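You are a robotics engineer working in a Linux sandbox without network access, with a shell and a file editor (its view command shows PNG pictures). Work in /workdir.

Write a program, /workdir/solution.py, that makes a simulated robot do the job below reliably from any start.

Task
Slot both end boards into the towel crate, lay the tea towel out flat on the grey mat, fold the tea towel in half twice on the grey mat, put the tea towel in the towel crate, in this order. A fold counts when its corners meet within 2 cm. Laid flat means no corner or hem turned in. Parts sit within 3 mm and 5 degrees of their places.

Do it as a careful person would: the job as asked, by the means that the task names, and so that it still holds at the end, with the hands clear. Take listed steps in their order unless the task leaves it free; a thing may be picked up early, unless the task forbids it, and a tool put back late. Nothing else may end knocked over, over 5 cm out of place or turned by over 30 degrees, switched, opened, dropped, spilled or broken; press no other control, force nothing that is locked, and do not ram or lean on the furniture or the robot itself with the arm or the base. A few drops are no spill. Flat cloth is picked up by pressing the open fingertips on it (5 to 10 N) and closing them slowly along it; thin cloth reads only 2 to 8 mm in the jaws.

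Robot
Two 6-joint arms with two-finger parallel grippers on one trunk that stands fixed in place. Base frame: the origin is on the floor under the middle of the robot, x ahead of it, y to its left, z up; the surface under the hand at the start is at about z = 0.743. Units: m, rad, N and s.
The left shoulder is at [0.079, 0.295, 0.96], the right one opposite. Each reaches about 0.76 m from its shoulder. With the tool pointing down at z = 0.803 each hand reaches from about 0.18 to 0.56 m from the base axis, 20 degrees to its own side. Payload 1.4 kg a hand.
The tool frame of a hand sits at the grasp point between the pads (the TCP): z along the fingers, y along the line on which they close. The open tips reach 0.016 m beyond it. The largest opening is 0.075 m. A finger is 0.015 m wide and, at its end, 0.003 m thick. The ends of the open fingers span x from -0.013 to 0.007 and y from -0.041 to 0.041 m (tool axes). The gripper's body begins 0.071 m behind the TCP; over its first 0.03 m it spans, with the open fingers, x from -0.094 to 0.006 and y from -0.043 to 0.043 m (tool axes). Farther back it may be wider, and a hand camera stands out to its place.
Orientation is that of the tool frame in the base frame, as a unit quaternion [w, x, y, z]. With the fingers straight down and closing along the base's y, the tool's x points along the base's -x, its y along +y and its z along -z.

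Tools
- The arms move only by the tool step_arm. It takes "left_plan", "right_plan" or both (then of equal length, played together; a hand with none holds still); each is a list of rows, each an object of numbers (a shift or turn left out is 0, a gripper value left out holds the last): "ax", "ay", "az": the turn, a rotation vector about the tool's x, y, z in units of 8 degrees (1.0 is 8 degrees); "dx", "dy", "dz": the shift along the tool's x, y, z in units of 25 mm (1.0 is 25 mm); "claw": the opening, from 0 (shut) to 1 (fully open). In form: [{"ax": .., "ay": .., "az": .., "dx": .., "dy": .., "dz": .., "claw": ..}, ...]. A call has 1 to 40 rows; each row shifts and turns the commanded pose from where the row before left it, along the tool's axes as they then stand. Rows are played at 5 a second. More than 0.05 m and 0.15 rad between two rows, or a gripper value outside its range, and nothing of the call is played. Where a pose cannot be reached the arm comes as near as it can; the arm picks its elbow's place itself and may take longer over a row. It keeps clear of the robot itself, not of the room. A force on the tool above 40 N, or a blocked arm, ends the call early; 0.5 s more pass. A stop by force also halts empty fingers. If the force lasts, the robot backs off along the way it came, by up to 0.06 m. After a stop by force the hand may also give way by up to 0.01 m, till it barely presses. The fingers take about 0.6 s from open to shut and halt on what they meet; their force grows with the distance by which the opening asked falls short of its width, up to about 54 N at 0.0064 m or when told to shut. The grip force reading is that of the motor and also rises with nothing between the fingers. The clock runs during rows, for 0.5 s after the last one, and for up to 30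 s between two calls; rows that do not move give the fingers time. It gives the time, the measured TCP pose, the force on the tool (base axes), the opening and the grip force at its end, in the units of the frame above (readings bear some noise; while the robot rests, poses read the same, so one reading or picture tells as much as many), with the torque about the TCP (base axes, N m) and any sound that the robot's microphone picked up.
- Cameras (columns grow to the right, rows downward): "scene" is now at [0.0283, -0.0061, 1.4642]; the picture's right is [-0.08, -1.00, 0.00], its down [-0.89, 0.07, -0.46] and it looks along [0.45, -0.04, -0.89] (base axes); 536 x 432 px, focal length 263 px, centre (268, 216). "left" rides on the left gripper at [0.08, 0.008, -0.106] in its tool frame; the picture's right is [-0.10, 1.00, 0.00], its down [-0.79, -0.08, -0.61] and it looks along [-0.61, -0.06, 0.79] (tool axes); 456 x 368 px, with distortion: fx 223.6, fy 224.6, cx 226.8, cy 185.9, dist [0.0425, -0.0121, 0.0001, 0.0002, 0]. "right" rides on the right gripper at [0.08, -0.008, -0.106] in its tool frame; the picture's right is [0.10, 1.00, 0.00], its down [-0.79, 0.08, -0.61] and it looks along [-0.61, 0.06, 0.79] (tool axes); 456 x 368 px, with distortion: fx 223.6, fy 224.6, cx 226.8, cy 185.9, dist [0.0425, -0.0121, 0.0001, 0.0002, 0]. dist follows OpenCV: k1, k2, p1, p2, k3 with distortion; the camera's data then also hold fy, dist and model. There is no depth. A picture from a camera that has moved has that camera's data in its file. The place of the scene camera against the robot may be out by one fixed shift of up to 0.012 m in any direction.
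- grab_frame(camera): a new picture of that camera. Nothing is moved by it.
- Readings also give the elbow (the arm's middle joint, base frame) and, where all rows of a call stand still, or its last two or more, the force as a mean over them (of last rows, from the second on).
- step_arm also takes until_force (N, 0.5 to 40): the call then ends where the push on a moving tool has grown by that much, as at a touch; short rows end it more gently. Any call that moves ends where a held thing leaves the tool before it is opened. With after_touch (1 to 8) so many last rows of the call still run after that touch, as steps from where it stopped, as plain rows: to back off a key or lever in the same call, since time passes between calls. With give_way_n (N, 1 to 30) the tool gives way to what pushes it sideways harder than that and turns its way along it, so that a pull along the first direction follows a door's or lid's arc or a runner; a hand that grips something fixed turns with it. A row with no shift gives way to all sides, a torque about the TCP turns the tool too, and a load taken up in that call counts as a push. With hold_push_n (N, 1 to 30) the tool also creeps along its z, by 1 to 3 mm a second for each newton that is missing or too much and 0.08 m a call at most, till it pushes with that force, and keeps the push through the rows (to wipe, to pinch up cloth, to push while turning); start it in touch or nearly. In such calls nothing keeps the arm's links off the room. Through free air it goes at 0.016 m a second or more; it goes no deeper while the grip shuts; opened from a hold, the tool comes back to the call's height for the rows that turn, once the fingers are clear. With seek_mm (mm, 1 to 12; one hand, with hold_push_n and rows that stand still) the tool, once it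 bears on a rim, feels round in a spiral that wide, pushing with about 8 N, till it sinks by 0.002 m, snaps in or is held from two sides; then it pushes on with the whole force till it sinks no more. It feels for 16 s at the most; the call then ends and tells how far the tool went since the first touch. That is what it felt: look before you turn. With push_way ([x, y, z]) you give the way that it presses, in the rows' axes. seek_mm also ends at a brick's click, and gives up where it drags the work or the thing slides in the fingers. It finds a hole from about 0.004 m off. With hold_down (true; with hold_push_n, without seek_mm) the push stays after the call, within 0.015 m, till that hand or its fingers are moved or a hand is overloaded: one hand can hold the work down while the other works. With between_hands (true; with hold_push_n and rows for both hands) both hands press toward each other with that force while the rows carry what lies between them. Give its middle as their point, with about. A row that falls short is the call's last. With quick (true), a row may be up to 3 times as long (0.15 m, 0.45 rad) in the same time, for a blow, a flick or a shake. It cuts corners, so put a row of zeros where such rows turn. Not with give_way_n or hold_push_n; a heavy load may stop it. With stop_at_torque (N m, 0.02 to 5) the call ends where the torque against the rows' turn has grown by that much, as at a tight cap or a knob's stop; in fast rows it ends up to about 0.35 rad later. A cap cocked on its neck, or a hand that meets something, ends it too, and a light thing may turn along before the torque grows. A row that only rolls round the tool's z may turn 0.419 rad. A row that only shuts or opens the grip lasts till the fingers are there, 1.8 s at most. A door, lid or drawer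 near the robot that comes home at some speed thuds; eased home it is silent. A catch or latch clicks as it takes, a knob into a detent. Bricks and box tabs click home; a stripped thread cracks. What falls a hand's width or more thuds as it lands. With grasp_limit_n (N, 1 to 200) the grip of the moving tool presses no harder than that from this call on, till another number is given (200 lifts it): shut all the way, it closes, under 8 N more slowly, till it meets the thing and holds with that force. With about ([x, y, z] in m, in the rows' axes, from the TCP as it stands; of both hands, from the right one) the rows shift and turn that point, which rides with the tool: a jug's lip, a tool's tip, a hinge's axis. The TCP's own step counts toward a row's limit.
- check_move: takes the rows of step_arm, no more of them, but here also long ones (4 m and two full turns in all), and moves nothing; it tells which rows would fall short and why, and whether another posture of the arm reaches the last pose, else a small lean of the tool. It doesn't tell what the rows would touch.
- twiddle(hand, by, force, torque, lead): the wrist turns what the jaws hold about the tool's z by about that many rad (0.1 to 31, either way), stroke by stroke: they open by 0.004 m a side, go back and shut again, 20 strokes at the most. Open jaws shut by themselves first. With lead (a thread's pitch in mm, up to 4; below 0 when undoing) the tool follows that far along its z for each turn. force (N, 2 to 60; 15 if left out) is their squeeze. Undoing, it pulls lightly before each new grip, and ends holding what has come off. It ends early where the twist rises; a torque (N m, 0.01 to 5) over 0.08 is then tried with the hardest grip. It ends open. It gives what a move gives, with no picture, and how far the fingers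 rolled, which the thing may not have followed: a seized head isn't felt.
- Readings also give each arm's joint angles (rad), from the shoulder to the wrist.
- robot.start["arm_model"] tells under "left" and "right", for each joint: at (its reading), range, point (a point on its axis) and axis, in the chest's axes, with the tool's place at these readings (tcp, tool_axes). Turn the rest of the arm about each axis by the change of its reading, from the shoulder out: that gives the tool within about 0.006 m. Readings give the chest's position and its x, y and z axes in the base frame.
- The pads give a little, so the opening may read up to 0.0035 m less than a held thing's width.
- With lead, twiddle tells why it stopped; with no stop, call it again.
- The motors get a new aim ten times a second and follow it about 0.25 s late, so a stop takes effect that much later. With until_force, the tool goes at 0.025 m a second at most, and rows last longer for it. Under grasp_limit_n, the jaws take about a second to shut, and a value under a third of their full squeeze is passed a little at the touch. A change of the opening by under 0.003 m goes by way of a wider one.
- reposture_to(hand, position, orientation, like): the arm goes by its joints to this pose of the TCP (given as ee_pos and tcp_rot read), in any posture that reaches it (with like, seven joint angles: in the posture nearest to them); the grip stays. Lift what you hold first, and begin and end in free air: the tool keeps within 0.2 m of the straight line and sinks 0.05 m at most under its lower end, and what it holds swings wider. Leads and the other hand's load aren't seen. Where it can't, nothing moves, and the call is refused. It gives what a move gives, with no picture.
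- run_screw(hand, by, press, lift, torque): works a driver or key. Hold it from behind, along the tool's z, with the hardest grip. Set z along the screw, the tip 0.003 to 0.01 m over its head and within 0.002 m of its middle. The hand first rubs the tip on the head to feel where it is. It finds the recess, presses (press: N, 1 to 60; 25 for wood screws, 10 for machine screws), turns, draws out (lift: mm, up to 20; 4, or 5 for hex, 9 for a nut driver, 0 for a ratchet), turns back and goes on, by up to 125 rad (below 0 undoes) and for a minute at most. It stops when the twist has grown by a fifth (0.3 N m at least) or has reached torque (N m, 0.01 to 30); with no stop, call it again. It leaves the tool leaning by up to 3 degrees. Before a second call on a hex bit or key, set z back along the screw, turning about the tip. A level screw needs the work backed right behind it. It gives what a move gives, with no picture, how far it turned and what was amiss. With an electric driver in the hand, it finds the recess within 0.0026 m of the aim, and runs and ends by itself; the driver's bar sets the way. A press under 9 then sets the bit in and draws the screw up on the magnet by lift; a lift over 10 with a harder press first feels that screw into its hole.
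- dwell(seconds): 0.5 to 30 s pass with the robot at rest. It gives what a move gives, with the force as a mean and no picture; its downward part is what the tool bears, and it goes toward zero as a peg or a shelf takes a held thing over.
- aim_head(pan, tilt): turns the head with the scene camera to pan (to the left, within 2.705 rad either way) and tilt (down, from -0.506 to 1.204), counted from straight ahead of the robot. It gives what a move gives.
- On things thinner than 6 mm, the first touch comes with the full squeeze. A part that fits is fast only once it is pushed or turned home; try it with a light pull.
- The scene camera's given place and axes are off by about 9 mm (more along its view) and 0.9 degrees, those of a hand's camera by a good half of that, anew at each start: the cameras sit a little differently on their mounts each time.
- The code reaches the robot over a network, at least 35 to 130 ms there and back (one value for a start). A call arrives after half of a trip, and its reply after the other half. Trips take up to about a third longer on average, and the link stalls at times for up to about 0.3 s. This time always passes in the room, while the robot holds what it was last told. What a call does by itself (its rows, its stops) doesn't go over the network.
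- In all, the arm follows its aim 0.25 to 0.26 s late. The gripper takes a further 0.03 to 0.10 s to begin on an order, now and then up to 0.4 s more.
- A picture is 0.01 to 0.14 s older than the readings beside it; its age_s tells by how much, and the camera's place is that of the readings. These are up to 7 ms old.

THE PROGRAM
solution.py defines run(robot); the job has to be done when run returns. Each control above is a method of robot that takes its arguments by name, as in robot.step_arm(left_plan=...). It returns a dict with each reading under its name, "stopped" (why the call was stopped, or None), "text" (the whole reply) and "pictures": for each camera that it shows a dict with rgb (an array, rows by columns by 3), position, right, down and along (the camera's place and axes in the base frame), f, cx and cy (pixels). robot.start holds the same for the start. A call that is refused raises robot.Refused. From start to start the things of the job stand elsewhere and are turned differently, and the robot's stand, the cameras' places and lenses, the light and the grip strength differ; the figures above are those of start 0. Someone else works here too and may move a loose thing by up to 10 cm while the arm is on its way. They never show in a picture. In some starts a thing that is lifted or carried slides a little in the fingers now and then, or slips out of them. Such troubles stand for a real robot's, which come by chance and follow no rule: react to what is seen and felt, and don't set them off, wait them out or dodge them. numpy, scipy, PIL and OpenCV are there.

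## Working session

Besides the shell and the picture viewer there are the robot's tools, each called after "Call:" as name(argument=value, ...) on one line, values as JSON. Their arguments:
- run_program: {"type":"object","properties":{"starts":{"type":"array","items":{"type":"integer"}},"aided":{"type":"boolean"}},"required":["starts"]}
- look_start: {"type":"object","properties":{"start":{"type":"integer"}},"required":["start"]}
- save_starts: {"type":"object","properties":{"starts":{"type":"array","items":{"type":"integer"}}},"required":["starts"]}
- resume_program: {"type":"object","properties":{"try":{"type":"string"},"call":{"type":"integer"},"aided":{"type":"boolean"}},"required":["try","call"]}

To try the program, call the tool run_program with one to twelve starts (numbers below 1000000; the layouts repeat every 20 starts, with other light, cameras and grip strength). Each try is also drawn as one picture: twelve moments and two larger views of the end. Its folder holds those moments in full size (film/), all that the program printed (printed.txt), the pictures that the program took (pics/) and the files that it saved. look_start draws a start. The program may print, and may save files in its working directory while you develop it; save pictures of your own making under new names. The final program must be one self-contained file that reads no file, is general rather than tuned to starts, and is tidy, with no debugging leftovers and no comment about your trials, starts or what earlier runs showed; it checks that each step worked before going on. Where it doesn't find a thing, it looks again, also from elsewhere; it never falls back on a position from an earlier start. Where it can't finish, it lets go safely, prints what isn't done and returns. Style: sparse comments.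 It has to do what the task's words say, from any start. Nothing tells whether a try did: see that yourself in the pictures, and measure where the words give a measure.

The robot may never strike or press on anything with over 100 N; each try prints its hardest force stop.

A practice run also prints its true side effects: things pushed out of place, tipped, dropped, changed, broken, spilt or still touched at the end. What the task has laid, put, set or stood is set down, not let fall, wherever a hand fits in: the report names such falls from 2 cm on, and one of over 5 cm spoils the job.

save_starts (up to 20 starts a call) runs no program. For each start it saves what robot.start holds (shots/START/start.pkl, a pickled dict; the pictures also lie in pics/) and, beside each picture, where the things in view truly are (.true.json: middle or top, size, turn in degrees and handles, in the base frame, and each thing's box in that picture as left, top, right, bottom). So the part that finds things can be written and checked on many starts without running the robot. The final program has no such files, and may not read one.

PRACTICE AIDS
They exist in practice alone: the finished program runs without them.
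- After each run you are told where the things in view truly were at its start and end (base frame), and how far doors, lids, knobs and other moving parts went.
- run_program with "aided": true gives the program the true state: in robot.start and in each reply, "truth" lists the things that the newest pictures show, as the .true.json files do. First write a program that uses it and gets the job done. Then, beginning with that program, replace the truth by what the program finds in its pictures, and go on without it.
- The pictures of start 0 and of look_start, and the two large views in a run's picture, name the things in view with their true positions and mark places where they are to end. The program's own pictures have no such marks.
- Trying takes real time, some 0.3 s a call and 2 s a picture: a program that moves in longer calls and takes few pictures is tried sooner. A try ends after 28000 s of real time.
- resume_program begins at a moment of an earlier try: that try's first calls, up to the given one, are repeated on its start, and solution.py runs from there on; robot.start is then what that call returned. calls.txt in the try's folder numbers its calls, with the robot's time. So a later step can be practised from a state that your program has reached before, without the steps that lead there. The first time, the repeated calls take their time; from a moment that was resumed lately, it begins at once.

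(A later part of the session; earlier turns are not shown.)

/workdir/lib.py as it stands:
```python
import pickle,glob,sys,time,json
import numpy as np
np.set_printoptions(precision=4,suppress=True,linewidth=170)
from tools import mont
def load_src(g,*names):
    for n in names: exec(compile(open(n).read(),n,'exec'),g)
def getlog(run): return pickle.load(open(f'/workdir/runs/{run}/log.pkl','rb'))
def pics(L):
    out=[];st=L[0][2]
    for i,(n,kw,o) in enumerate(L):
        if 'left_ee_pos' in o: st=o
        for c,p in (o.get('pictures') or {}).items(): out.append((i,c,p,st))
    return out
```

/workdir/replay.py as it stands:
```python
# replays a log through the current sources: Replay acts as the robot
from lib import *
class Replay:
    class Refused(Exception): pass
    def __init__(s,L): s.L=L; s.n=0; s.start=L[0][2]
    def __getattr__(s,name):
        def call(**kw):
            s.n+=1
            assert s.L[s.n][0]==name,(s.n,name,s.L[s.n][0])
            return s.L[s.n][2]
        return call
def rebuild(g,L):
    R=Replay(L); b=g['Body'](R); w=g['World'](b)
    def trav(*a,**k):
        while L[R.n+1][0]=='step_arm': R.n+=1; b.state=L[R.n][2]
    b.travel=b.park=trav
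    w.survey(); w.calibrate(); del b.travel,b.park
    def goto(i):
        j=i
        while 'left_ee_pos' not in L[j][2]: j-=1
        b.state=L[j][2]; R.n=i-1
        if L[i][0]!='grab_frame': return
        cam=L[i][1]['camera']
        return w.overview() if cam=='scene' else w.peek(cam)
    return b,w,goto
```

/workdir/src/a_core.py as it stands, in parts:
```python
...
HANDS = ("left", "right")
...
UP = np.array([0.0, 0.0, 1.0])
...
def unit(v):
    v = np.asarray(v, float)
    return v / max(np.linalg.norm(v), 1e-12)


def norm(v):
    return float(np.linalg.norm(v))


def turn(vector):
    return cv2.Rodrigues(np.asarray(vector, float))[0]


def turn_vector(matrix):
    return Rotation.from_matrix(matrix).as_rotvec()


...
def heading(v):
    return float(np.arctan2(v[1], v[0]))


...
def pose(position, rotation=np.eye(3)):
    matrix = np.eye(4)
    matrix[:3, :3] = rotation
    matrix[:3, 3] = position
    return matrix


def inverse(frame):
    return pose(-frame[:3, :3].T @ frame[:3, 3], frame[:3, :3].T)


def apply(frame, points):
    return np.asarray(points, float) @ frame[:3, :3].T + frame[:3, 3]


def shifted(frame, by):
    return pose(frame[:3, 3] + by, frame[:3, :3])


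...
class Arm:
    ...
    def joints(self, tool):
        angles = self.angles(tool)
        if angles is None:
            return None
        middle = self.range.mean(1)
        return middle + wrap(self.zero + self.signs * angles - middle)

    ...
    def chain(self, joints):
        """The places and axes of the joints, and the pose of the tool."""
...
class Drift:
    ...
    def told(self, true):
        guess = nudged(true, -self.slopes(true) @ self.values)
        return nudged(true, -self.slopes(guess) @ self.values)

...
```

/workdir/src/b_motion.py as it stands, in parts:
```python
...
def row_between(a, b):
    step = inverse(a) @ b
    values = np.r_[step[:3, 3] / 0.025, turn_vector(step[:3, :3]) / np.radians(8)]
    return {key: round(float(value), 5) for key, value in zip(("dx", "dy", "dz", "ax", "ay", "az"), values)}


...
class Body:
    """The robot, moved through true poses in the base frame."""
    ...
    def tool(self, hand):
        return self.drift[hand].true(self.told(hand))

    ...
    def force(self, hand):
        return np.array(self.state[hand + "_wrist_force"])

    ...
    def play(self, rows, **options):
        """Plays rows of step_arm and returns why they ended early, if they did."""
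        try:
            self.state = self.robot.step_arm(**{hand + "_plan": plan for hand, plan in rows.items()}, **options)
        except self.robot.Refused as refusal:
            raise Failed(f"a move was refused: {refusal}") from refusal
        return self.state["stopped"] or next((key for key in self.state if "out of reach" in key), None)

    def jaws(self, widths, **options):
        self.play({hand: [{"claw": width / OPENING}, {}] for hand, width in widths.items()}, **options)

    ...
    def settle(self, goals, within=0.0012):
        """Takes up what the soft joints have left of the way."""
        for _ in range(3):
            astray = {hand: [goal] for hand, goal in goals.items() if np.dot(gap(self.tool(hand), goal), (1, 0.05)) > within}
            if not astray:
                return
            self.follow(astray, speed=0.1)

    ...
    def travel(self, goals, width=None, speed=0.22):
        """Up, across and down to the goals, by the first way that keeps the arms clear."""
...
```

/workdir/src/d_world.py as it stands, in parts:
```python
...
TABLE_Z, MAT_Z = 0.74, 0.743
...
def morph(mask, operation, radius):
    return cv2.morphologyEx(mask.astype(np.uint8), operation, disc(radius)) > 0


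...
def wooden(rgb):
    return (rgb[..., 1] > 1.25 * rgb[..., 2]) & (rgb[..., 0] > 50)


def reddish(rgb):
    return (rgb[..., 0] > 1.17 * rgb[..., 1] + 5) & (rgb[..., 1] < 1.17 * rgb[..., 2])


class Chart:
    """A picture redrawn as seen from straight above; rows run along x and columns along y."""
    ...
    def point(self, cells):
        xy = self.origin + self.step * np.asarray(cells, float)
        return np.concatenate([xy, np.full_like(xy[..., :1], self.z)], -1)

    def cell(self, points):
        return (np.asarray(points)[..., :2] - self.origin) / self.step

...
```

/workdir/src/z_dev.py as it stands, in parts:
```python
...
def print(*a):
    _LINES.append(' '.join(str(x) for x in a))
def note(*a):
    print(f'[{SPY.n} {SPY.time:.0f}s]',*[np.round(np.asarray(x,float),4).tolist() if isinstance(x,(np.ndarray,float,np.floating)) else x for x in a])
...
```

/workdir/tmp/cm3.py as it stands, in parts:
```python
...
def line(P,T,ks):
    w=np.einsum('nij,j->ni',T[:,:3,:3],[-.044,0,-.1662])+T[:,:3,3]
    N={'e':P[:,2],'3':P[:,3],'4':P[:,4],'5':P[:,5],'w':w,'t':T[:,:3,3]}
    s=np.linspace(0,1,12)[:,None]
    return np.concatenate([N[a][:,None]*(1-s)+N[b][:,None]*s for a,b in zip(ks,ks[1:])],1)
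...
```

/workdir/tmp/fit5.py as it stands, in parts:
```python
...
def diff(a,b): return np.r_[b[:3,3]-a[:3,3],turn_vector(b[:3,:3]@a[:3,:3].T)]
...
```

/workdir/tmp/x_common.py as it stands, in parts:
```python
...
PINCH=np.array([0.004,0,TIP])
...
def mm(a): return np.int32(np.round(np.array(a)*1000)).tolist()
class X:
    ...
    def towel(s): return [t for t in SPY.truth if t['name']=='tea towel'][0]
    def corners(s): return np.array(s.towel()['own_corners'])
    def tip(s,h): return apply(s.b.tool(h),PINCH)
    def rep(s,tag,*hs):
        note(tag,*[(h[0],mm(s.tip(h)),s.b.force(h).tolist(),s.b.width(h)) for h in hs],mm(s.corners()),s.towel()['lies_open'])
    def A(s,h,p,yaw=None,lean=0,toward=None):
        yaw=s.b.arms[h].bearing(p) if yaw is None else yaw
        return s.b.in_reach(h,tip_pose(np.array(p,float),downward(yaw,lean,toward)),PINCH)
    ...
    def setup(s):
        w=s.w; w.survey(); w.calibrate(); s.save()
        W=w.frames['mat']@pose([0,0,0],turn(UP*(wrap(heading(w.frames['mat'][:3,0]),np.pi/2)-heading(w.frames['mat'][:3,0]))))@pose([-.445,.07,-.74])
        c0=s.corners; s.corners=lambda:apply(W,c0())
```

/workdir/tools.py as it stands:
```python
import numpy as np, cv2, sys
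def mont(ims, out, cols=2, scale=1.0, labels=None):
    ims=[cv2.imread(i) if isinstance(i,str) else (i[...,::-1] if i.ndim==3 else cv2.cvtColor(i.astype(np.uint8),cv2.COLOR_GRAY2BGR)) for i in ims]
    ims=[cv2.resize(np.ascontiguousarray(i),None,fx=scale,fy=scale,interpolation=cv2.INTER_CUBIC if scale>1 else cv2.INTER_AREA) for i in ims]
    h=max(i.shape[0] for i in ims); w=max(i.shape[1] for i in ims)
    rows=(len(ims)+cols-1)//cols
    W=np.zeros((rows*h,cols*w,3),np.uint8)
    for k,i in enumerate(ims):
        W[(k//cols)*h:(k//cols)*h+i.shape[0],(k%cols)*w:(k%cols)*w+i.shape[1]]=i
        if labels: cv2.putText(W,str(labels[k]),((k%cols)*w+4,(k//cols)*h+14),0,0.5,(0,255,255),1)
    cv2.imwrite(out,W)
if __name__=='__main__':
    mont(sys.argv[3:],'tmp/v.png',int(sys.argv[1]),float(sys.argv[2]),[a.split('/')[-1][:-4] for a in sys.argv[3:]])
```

View /workdir/tmp/v.png

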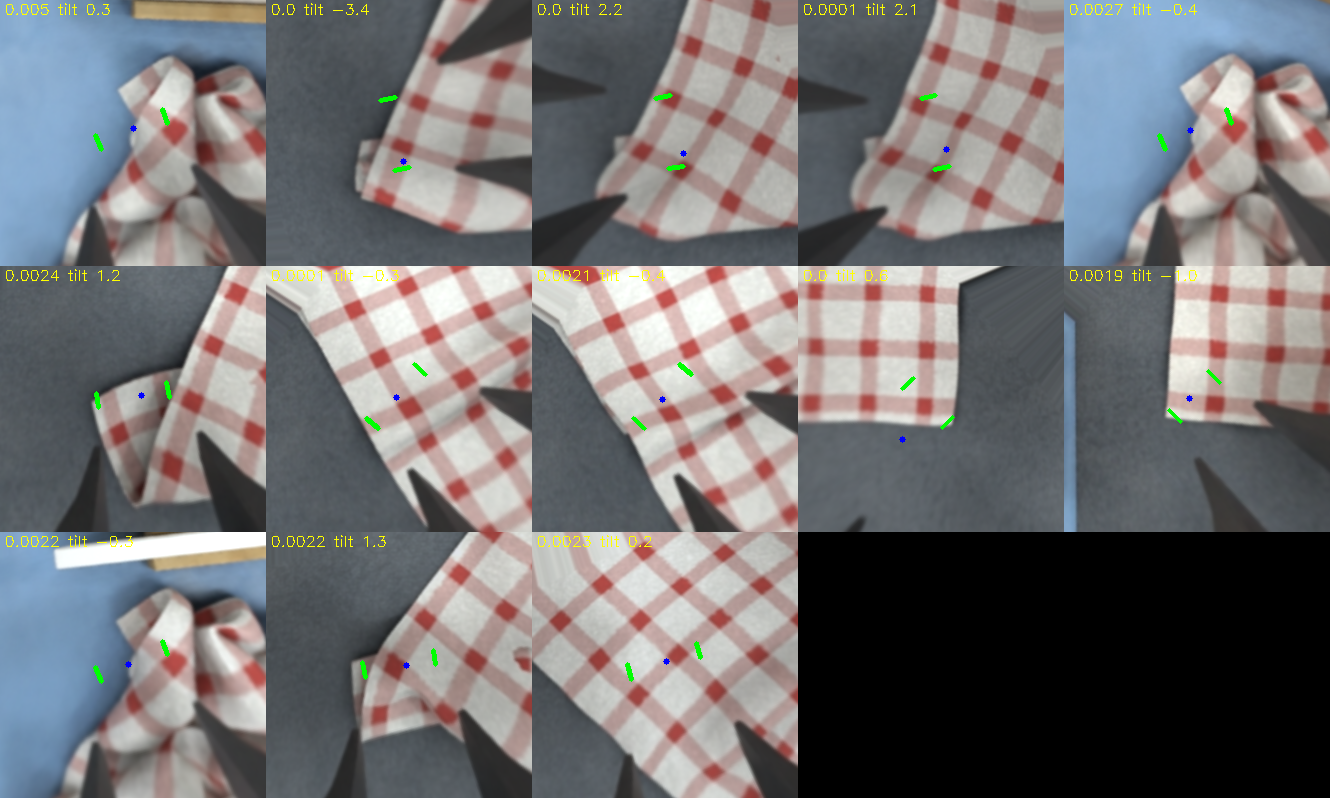

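```bash
cd /workdir && cat > tmp/t3.py <<'EOF'
from replay import *
load_src(globals(),'src/a_core.py','src/b_motion.py')
for run in ('007_start0','007_start13','007_start19'):
  L=getlog(run); R=Replay(L); b=Body(R)
  for h in HANDS:
    b.state=L[0][2]; C=b.told(h); a=b.arms[h]; DQ=[];TAU=[]
    for n,kw,o in L[1:]:
        if n!='step_arm' or h+'_plan' not in kw: continue
        if o['stopped'] or any('reach' in k for k in o): break
        for r in kw[h+'_plan']: C=C@pose(np.array([r.get(k,0) for k in('dx','dy','dz')])*.025,turn(np.radians(8)*np.array([r.get(k,0) for k in('ax','ay','az')])))
        b.state=o; T=b.told(h); q=a.joints(T); P,ax,_=a.chain(q); J=np.c_[np.cross(ax,T[:3,3]-P),ax]
        DQ.append(a.joints(C)-q); TAU.append(J@np.r_[o[h+'_wrist_force'],o[h+'_ft_torque']])
    DQ=np.array(DQ);TAU=np.array(TAU)
    if len(DQ)<8: continue
    print(run,h,len(DQ),[round(np.polyfit(DQ[:,j],TAU[:,j],1)[0]) for j in range(6)],np.array([np.corrcoef(DQ[:,j],TAU[:,j])[0,1] for j in range(6)]).round(2),TAU.std(0).round(2),np.degrees(DQ.std(0)).round(2),np.degrees(DQ.mean(0)).round(2))
EOF
./py tmp/t3.py
```

```text
007_start0 left 39 [20, 46, -84, 50, -5, -7] [ 0.18  0.45 -0.44  0.26 -0.2  -0.23] [0.33 0.78 1.82 1.42 0.1  0.14] [0.17 0.44 0.54 0.43 0.25 0.28] [ 0.12  0.09 -0.23  0.17  0.03  0.11]
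007_start0 right 23 [56, 38, -164, 44, -9, -5] [ 0.31  0.26 -0.55  0.16 -0.31 -0.13] [0.4  0.68 1.59 1.1  0.11 0.15] [0.13 0.27 0.31 0.23 0.21 0.23] [ 0.13  0.15 -0.3   0.14  0.02  0.03]
007_start13 left 39 [9, 52, -65, 6, -3, 0] [ 0.07  0.47 -0.25  0.02 -0.14 -0.01] [0.31 0.81 2.   1.49 0.1  0.14] [0.13 0.42 0.44 0.34 0.24 0.27] [ 0.03  0.02 -0.23  0.18  0.03  0.2 ]
007_start13 right 21 [-27, -11, -17, 15, -7, -4] [-0.37 -0.15 -0.1   0.11 -0.28 -0.19] [0.25 0.52 1.29 0.94 0.08 0.1 ] [0.2  0.39 0.43 0.4  0.18 0.3 ] [ 0.09  0.1  -0.27  0.2   0.02  0.01]
007_start19 left 39 [-18, 38, -94, 42, 1, -3] [-0.16  0.46 -0.39  0.17  0.03 -0.11] [0.32 0.57 1.45 1.14 0.1  0.12] [0.17 0.39 0.34 0.26 0.22 0.24] [ 0.03 -0.16  0.09 -0.09 -0.03  0.01]
007_start19 right 39 [-23, 34, -77, 21, -6, -14] [-0.17  0.37 -0.41  0.12 -0.16 -0.43] [0.38 0.6  1.49 1.04 0.15 0.13] [0.17 0.37 0.45 0.35 0.23 0.23] [ 0.08 -0.1   0.08 -0.17  0.06 -0.03]
```

```bash
cd /workdir && cat > tmp/x2.py <<'EOF'

def run(robot):
    x=X(robot); b=x.b; w=x.w; A=x.A
    x.setup()
    def rep(t): note(t,*[(mm(x.tip(h)-apply(G[h],PINCH)),np.degrees(turn_vector((inverse(G[h])@b.tool(h))[:3,:3])).round(1).tolist(),b.force(h).tolist()) for h in HANDS])
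    for G in ({'left':A('left',[.56,.02,.743],r(-45),r(30)),'right':A('right',[.3,-.24,.743],r(45),0)},{'left':A('left',[.27,.1,.743],r(45),0),'right':A('right',[.52,-.25,.743],r(0),r(10))}):
        b.travel({h:shifted(T,UP*.01) for h,T in G.items()},width=.04); b.settle({h:shifted(T,UP*.01) for h,T in G.items()}); rep('above')
        def step(dz): b.play({h:[row_between(T,shifted(T,UP*dz))] for h,T in G.items()})
        for k in range(5): step(-.005); rep(10-5*(k+1))
        b.state=robot.dwell(seconds=2.); rep('dwell')
        b.jaws({h:0 for h in HANDS}); rep('shut')
        step(.025); rep('up'); b.jaws({h:.04 for h in HANDS})
        for h in HANDS: b.play({h:[{}]*8+[{'claw':c} for c in (.4,.3,.2,.1,0)]},hold_push_n=4.,push_way=(-G[h][2,:3]).tolist())
        rep('hp')
        for k in range(3): step(.01); rep('up10')
EOF
./mk tmp/x_common.py tmp/x2.py
```

```text
(no output)
```

Call:
run_program(starts=[2], aided=true)

```text
start 2: the program ran to its end; ended at 79 s after 57 calls; force stops 0; side effects: none; picture: runs/012_start2/film.png
truly, at the start (base frame, m): end board middle [0.265, 0.355, 0.778], turned -102.0 degrees; end board middle [0.314, 0.344, 0.778], turned -102.0 degrees; tea towel middle [0.498, 0.309, 0.759], its own corners [[0.451, 0.386, 0.741], [0.403, 0.274, 0.741], [0.595, 0.3, 0.741], [0.554, 0.376, 0.741]], 24% lying open; grey mat top [0.445, -0.07, 0.743], turned -90.0 degrees; towel crate top [0.405, -0.465, 0.748], turned -90.0 degrees; board rest middle [0.29, 0.35, 0.75], turned -102.0 degrees
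truly, at the end (base frame, m): end board middle [0.265, 0.355, 0.778], turned -102.0 degrees; end board middle [0.314, 0.344, 0.778], turned -102.0 degrees; tea towel middle [0.498, 0.309, 0.759], its own corners [[0.451, 0.386, 0.741], [0.403, 0.274, 0.741], [0.595, 0.3, 0.741], [0.554, 0.376, 0.741]], 24% lying open; grey mat top [0.445, -0.07, 0.743], turned -90.0 degrees; board rest middle [0.29, 0.35, 0.75], turned -102.0 degrees; towel crate middle [0.405, -0.465, 0.77], turned -90.0 degrees
wall 60 cpu 3
```

```bash
cd /workdir; cat runs/012*/out.txt | cut -c1-200
```

```text
[25 32s] above ([-1, 0, 8], [0.1, 0.2, -0.1], [-7.0, 3.4, -0.1]) ([-1, -1, 9], [0.1, 0.3, -0.2], [2.1, -0.3, -1.7])
[26 33s] 5 ([-1, -1, 6], [0.1, -0.1, -0.1], [1.4, -0.4, 0.0]) ([0, 0, 7], [0.3, -0.0, -0.2], [-0.9, 0.6, 0.9])
[27 34s] 0 ([-1, 0, 4], [0.1, -0.1, -0.1], [0.1, 0.0, 2.2]) ([1, 0, 3], [0.4, -0.1, -0.2], [0.0, 0.1, 0.4])
[28 35s] -5 ([-1, -1, 4], [0.1, -0.1, -0.1], [0.8, -0.4, 3.3]) ([1, 1, -2], [0.4, -0.1, -0.3], [0.4, -0.8, 3.2])
[29 36s] -10 ([-1, 0, 4], [0.1, -0.1, -0.1], [1.4, -0.7, 5.8]) ([1, 0, -2], [0.4, -0.1, -0.1], [-1.6, 0.0, 6.8])
[30 37s] -15 ([-1, -1, 3], [-0.0, 0.0, -0.2], [-5.1, 3.5, 7.7]) ([1, 0, -3], [0.4, -0.1, -0.1], [-3.8, -0.5, 11.9])
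[31 39s] dwell ([-1, -1, 4], [-0.0, -0.0, -0.2], [-2.5, 1.5, 6.4]) ([1, 0, -3], [0.3, -0.1, -0.1], [-3.5, 0.1, 12.5])
[32 40s] shut ([3, -1, 4], [-0.4, -0.9, -0.3], [-2.1, 1.6, 5.4]) ([3, 0, -3], [0.4, -0.4, -0.1], [-2.4, -0.1, 10.2])
[33 41s] up ([1, 0, 5], [-0.2, -0.3, -0.3], [0.6, 0.0, -2.4]) ([-3, -2, 9], [-0.1, 0.4, -0.1], [2.0, 0.7, -2.8])
[36 50s] hp ([2, -4, 3], [0.2, -1.0, 0.2], [-2.4, 1.5, 5.5]) ([3, 0, -2], [0.2, -0.3, -0.1], [-0.4, -0.1, 3.1])
[37 51s] up10 ([2, -4, 4], [0.2, -1.1, 0.2], [3.9, -1.7, 1.8]) ([0, -1, 2], [0.1, 0.4, -0.3], [3.2, 0.6, -2.8])
[38 52s] up10 ([0, -4, 4], [0.2, -0.7, 0.2], [-6.3, 3.6, -0.8]) ([-1, -1, 11], [0.1, 0.4, -0.3], [0.5, -0.5, -4.2])
[39 53s] up10 ([-4, 0, 10], [0.7, 0.6, -0.2], [-0.3, -0.3, -1.7]) ([-2, -1, 21], [0.0, 0.2, -0.3], [2.8, 0.1, -2.6])
[43 60s] above ([1, 0, 9], [-0.0, -0.0, -0.1], [1.1, -0.1, -0.1]) ([0, 0, 10], [0.1, -0.0, 0.1], [-1.5, -0.1, 0.0])
[44 61s] 5 ([3, -1, 7], [0.5, -0.1, -0.2], [0.0, -1.4, 2.4]) ([0, 0, 5], [0.0, -0.0, 0.1], [-1.7, 0.0, 2.6])
[45 61s] 0 ([2, -2, 2], [0.4, -0.1, 0.1], [-0.5, 0.2, 0.9]) ([1, 0, 2], [0.0, 0.1, 0.1], [-2.7, -1.1, 2.2])
[46 62s] -5 ([2, -2, 1], [0.5, -0.2, -0.1], [-0.4, 1.3, 7.0]) ([1, 0, 1], [0.1, 0.1, 0.2], [-1.6, 0.1, 3.7])
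[47 63s] -10 ([2, -2, 0], [0.5, -0.2, -0.1], [-3.3, 2.9, 11.2]) ([1, 0, 1], [-0.1, -0.1, 0.2], [-4.4, 0.0, 6.9])
[48 64s] -15 ([2, -2, 0], [0.5, 0.3, -0.0], [-1.6, 1.7, 15.2]) ([1, 0, 0], [-0.1, -0.1, 0.2], [-2.6, 0.9, 8.6])
[49 66s] dwell ([2, -2, 0], [0.5, 0.3, -0.0], [-2.6, 1.8, 15.2]) ([1, 0, 1], [-0.1, 0.1, 0.2], [-3.0, -1.1, 8.4])
[50 68s] shut ([2, -1, 0], [-0.1, 0.4, 0.3], [-1.4, 2.1, 15.5]) ([6, 1, 1], [-0.2, -1.0, 0.1], [-1.9, 1.0, 7.1])
[51 68s] up ([1, 0, 9], [-0.1, 0.4, 0.4], [4.9, -2.4, -2.2]) ([0, 0, 3], [-0.1, 0.3, 0.1], [-3.1, -0.2, -0.4])
[54 76s] hp ([0, 1, 1], [0.1, 0.5, 0.2], [-1.9, 2.1, 7.8]) ([4, -1, 1], [-0.2, -0.7, 0.3], [1.3, -0.1, 4.6])
[55 77s] up10 ([1, 2, 2], [0.3, 0.2, 0.2], [5.2, -1.8, -2.5]) ([4, -1, 2], [-0.2, -0.7, 0.3], [0.9, -0.1, -0.8])
[56 78s] up10 ([1, 2, 12], [0.5, 0.2, 0.1], [1.3, -0.1, -2.1]) ([0, -2, 3], [-0.1, 0.3, 0.4], [0.7, -0.5, -1.0])
[57 79s] up10 ([2, 1, 22], [0.5, 0.2, 0.1], [0.3, 0.2, -1.0]) ([-1, 0, 13], [-0.1, 0.2, 0.2], [-0.6, 0.3, -1.6])
```

```bash
cd /workdir && cat > src/e_outline.py <<'EOF'


# ---------------------------------------------------------------- seeing the towel

CLOTH_Z = MAT_Z + 0.002


class Corner:
    """A corner of the towel's outline, with the way along its middle into the cloth."""

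    def __init__(self, point, inward, quality):
        self.point, self.inward, self.quality = point, inward, quality


class Outline:
    """The towel in a chart: its area, its rim and those corners at which two hems meet."""

    def __init__(self, chart):
        self.chart, rgb = chart, chart.rgb
        red = reddish(rgb) & chart.seen
        light = (rgb[..., 0] > 140) & (rgb[..., 0] > 0.87 * rgb[..., 2]) & ~wooden(rgb)
        mask = (red | light) & chart.seen & morph(red, cv2.MORPH_DILATE, 0.034 / chart.step)
        mask = ndimage.binary_fill_holes(morph(mask, cv2.MORPH_CLOSE, 0.005 / chart.step))
        labels, count = ndimage.label(morph(mask, cv2.MORPH_OPEN, 1))
        stripes = ndimage.sum(red, labels, np.arange(count + 1)) * chart.step ** 2
        self.mask = (labels > 0) & (stripes > max(1e-4, 0.05 * stripes[1:].max(initial=0)))[labels]
        self.points = chart.points[self.mask]
        self.area = len(self.points) * chart.step ** 2
        self.clear = ~morph(np.pad(~chart.seen[1:-1, 1:-1], 1, constant_values=True), cv2.MORPH_DILATE, 3)
        self.loops = [loop[:, 0, ::-1] for loop in cv2.findContours(self.mask.astype(np.uint8), cv2.RETR_EXTERNAL, cv2.CHAIN_APPROX_NONE)[0]]
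        self.rim = chart.point(np.concatenate([np.zeros((0, 2)), *(loop[self.clear[tuple(loop.T)]] for loop in self.loops)]))
        self.redness = np.log((rgb[..., 0] + 4) / (rgb[..., 1] + 4))
        self.corners = [corner for loop in self.loops for corner in self.corners_of(loop)]

    def weave(self, point, radius):
        """The direction of the stripes round a point, times four, as a complex number that is 1 long where they agree."""
        slope = [ndimage.gaussian_filter(self.redness, 0.002 / self.chart.step, order=order) for order in ((1, 0), (0, 1))]
        near = morph(self.mask, cv2.MORPH_ERODE, 0.005 / self.chart.step) & (np.linalg.norm(self.chart.points - point, axis=2) < radius)
        slope = (slope[0] + 1j * slope[1])[near] + 1e-9
        return (slope ** 4 / np.abs(slope) ** 2).sum() / max((np.abs(slope) ** 2).sum(), 1e-12)

    def corners_of(self, loop):
        points = ndimage.gaussian_filter1d(self.chart.point(loop), 1.0, axis=0, mode="wrap")
        run = np.r_[0, np.cumsum(np.linalg.norm(np.diff(points, axis=0), axis=1))]
        even = np.searchsorted(run, np.arange(0, run[-1], 0.002))
        points, clear = points[even], self.clear[tuple(loop[even].T)]
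        if len(points) < 60:
            return
        ahead, behind = np.roll(points, -12, 0) - points, points - np.roll(points, 12, 0)
        bend = -np.arctan2(np.cross(behind, ahead)[:, 2], (behind * ahead).sum(1)) * np.sign(cv2.contourArea(np.float32(loop[:, ::-1]), True))
        for index in np.nonzero((bend > 0.9) & (bend == ndimage.maximum_filter1d(bend, 21, mode="wrap")))[0]:
            if not clear[np.arange(index - 14, index + 15) % len(points)].all():
                continue
            sides = [(index + way * np.arange(4, 22)) % len(points) for way in (1, -1)]
            sides = [points[side[clear[side]]] for side in sides]
            ways = [np.linalg.svd(side - side.mean(0))[2][0] for side in sides]
            ways = [way * np.sign(way @ (side[-1] - side[0])) for way, side in zip(ways, sides)]
            if abs(ways[0] @ ways[1]) > 0.5:
                continue
            along = np.linalg.lstsq(np.c_[ways[0], -ways[1]], sides[1].mean(0) - sides[0].mean(0), rcond=None)[0][0]
            tip, inward = sides[0].mean(0) + along * ways[0], unit(ways[0] + ways[1])
            weave = self.weave(tip + 0.015 * inward, 0.04)
            twist = abs(np.angle(-weave * np.exp(-4j * heading(inward)))) / 4
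            faults = np.array([ways[0] @ ways[1] / 0.35, twist / 0.2, norm(tip - points[index]) / 0.012, max(0.6 - abs(weave), 0) / 0.4])
            quality = float(np.exp(-faults @ faults))
            if quality > 0.1:
                yield Corner(tip, inward, quality)
EOF
cat > viz.py <<'EOF'
from replay import *
def draw_outline(o,sc=1,truth=None):
    im=cv2.resize(o.chart.rgb.clip(0,255).astype(np.uint8),None,fx=sc,fy=sc,interpolation=cv2.INTER_CUBIC); c=lambda p:tuple(np.int32((o.chart.cell(p)[::-1]+.5)*sc))
    im[cv2.resize((~o.chart.seen).astype(np.uint8),im.shape[1::-1],interpolation=cv2.INTER_NEAREST)>0]//=2
    for p in o.rim: cv2.circle(im,c(p),0,(0,255,0))
    for k in o.corners: cv2.line(im,c(k.point),c(k.point+.025*k.inward),(0,0,255),2); cv2.putText(im,'%.1f'%k.quality,c(k.point),0,.4,(255,255,0))
    if truth is not None:
        for p in truth: cv2.circle(im,c(p),4,(255,0,255),1)
    return im[::-1,::-1].copy() if 0 else im
def truth_at(L,i,w,g):
    while 'truth' not in L[i][2] or not [t for t in L[i][2]['truth'] if t['name']=='tea towel']: i-=1
    t=[t for t in L[i][2]['truth'] if t['name']=='tea towel'][0]; m=w.frames['mat']; h=g['heading'](m[:3,0])
    W=m@g['pose']([0,0,0],g['turn'](g['UP']*(g['wrap'](h,np.pi/2)-h)))@g['pose']([-.445,.07,-.74])
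    return g['apply'](W,t['own_corners']),t['lies_open']
EOF
cat > tmp/t2.py <<'EOF'
from viz import *
load_src(globals(),'src/a_core.py','src/b_motion.py','src/c_edges.py','src/d_world.py','src/e_outline.py')
ims=[];lab=[]
for run in ('009_start13','009_start7'):
    L=getlog(run); b,w,goto=rebuild(globals(),L)
    for i,(n,kw,o) in enumerate(L):
        if n=='grab_frame' and (kw['camera']=='scene' or i in (39,56,84,85)):
            v=goto(i); t=time.time()
            if kw['camera']=='scene' and max(b.tool(h)[2,3] for h in HANDS)>1.05: continue
            o=Outline(Chart(v,CLOTH_Z,(.45,0.05),(.56,.8),.002) if kw['camera']=='scene' else Chart(v,CLOTH_Z,b.tool(kw['camera'])[:3,3],(.28,.4),.001))
            ims.append(draw_outline(o,.9,truth_at(L,i,w,globals())[0])); lab.append(f'{i} {time.time()-t:.2f}')
mont(ims,'tmp/v.png',4,1,lab)
EOF
./py tmp/t2.py
```

```text
Traceback (most recent call last):
  File "/workdir/tmp/t2.py", line 11, in <module>
    ims.append(draw_outline(o,.9,truth_at(L,i,w,globals())[0])); lab.append(f'{i} {time.time()-t:.2f}')
               ~~~~~~~~~~~~^^^^^^^^^^^^^^^^^^^^^^^^^^^^^^^^^^^
  File "/workdir/viz.py", line 3, in draw_outline
    im=cv2.resize(o.chart.rgb.clip(0,255).astype(np.uint8),None,fx=sc,fy=sc,interpolation=cv2.INTER_CUBIC); c=lambda p:tuple(np.int32((o.chart.cell(p)[::-1]+.5)*sc))
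       ^^^
NameError: name 'cv2' is not defined
```

View /workdir/tmp/v.png

```text
The path /workdir/tmp/v.png does not exist. Please provide a valid path.
```

```bash
cd /workdir && sed -i 's/^import pickle,glob,sys,time,json/import pickle,glob,sys,time,json,cv2/' lib.py && ./py tmp/t2.py
```

```text
(no output)
```

View /workdir/tmp/v.png

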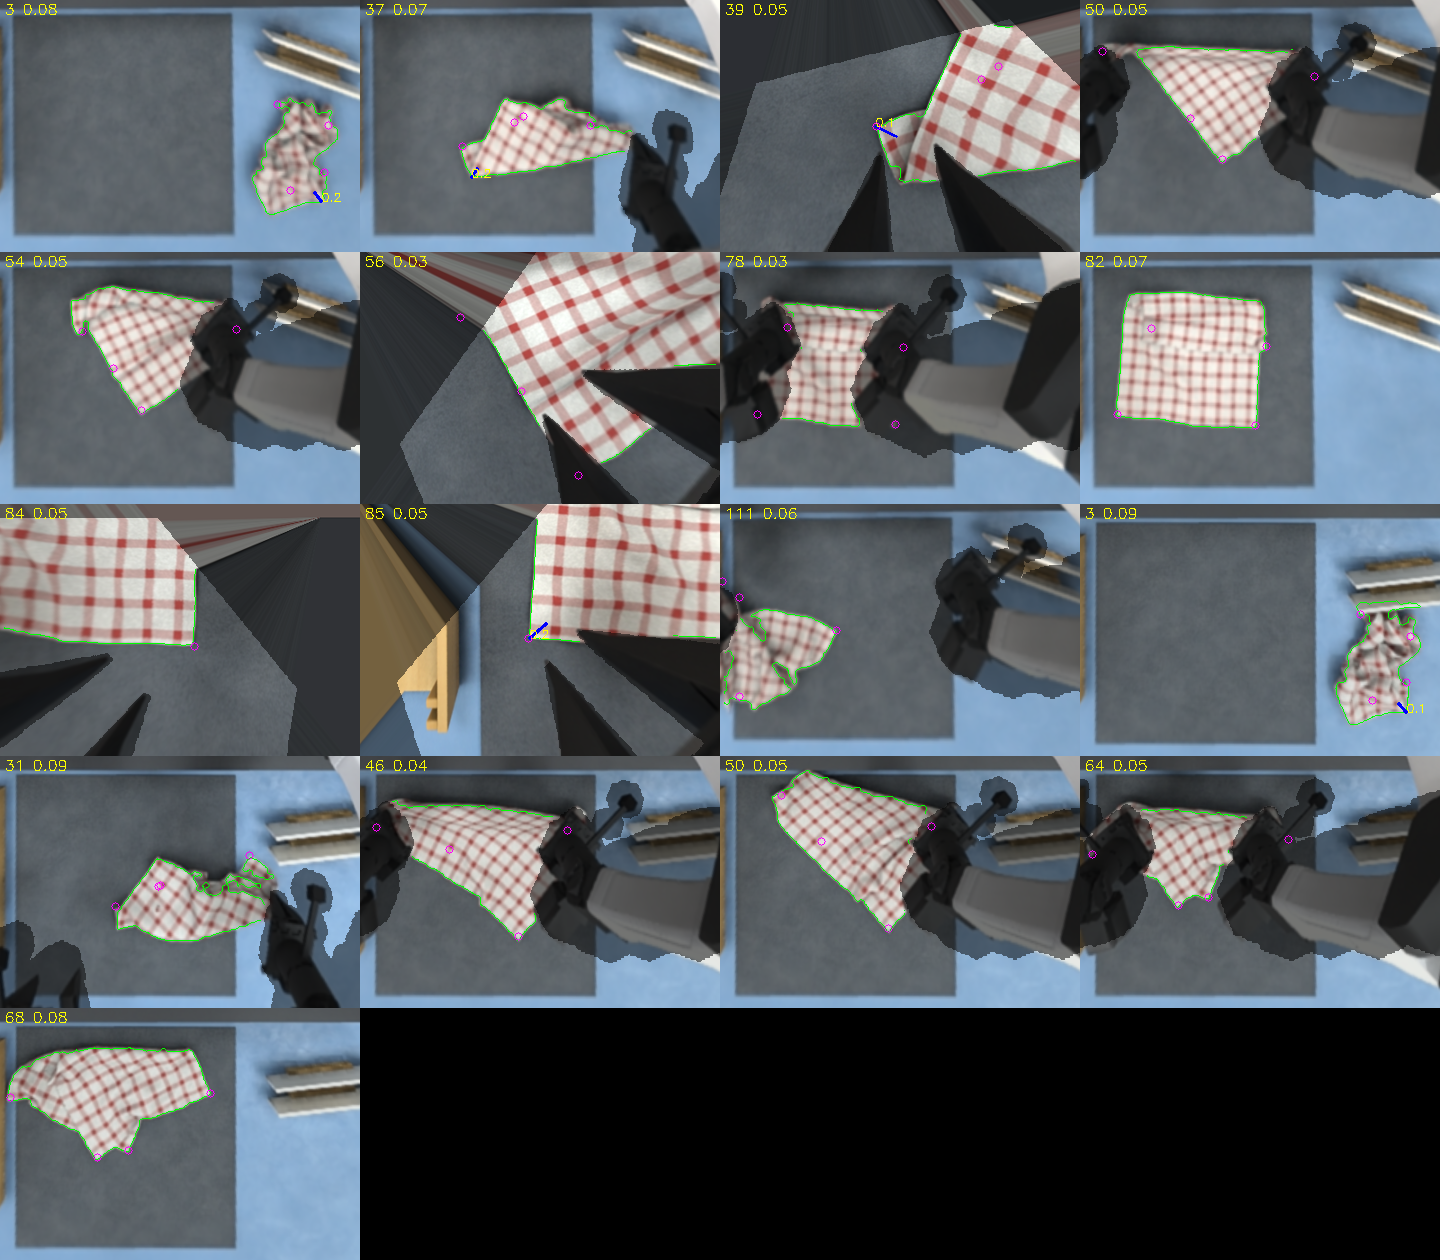

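```bash
cd /workdir && python3 - <<'EOF'
s=open('src/e_outline.py').read()
a=s.index("    def weave("); b=s.index("    def corners_of")
s=s[:a]+'''    def weave(self, point, radius):
        """The direction of the stripes round a point, times four, as a complex number that is 1 long where they agree."""
        offsets = (self.points - point)[:, :2]
        near = np.linalg.norm(offsets, axis=1) < radius
        if near.sum() < 20:
            return 0j
        redness = self.redness[self.mask][near]
        angles = np.linspace(0, np.pi, 24, endpoint=False)
        waves = np.exp(2j * np.pi / STRIPE * offsets[near] @ np.array([np.cos(angles), np.sin(angles)]))
        power = np.abs((redness - redness.mean()) @ waves) ** 4 + 1e-12
        return power @ np.exp(4j * angles) / power.sum()

'''+s[b:]
s=s.replace("CLOTH_Z = MAT_Z + 0.002\n","CLOTH_Z = MAT_Z + 0.002\nSTRIPE = 0.0375\n")
s=s.replace("self.weave(tip + 0.015 * inward, 0.04)","self.weave(tip + 0.035 * inward, 0.048)")
s=s.replace("light = (rgb[..., 0] > 140) & (rgb[..., 0] > 0.87 * rgb[..., 2]) & ~wooden(rgb)",
 "warmth = rgb[..., 0] / (rgb[..., 2] + 1)\n        light = ((rgb[..., 0] > 145) & (warmth > 0.87) | (rgb[..., 0] > 70) & (warmth > 1.02)) & ~wooden(rgb)")
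s=s.replace("max(0.6 - abs(weave), 0) / 0.4","max(0.45 - abs(weave), 0) / 0.3")
open('src/e_outline.py','w').write(s)
EOF
sed -i 's/draw_outline(o,.9/draw_outline(o,.7/; s/v.png.,4/v.png'"'"',5/' tmp/t2.py; ./py tmp/t2.py
```

```text
(no output)
```

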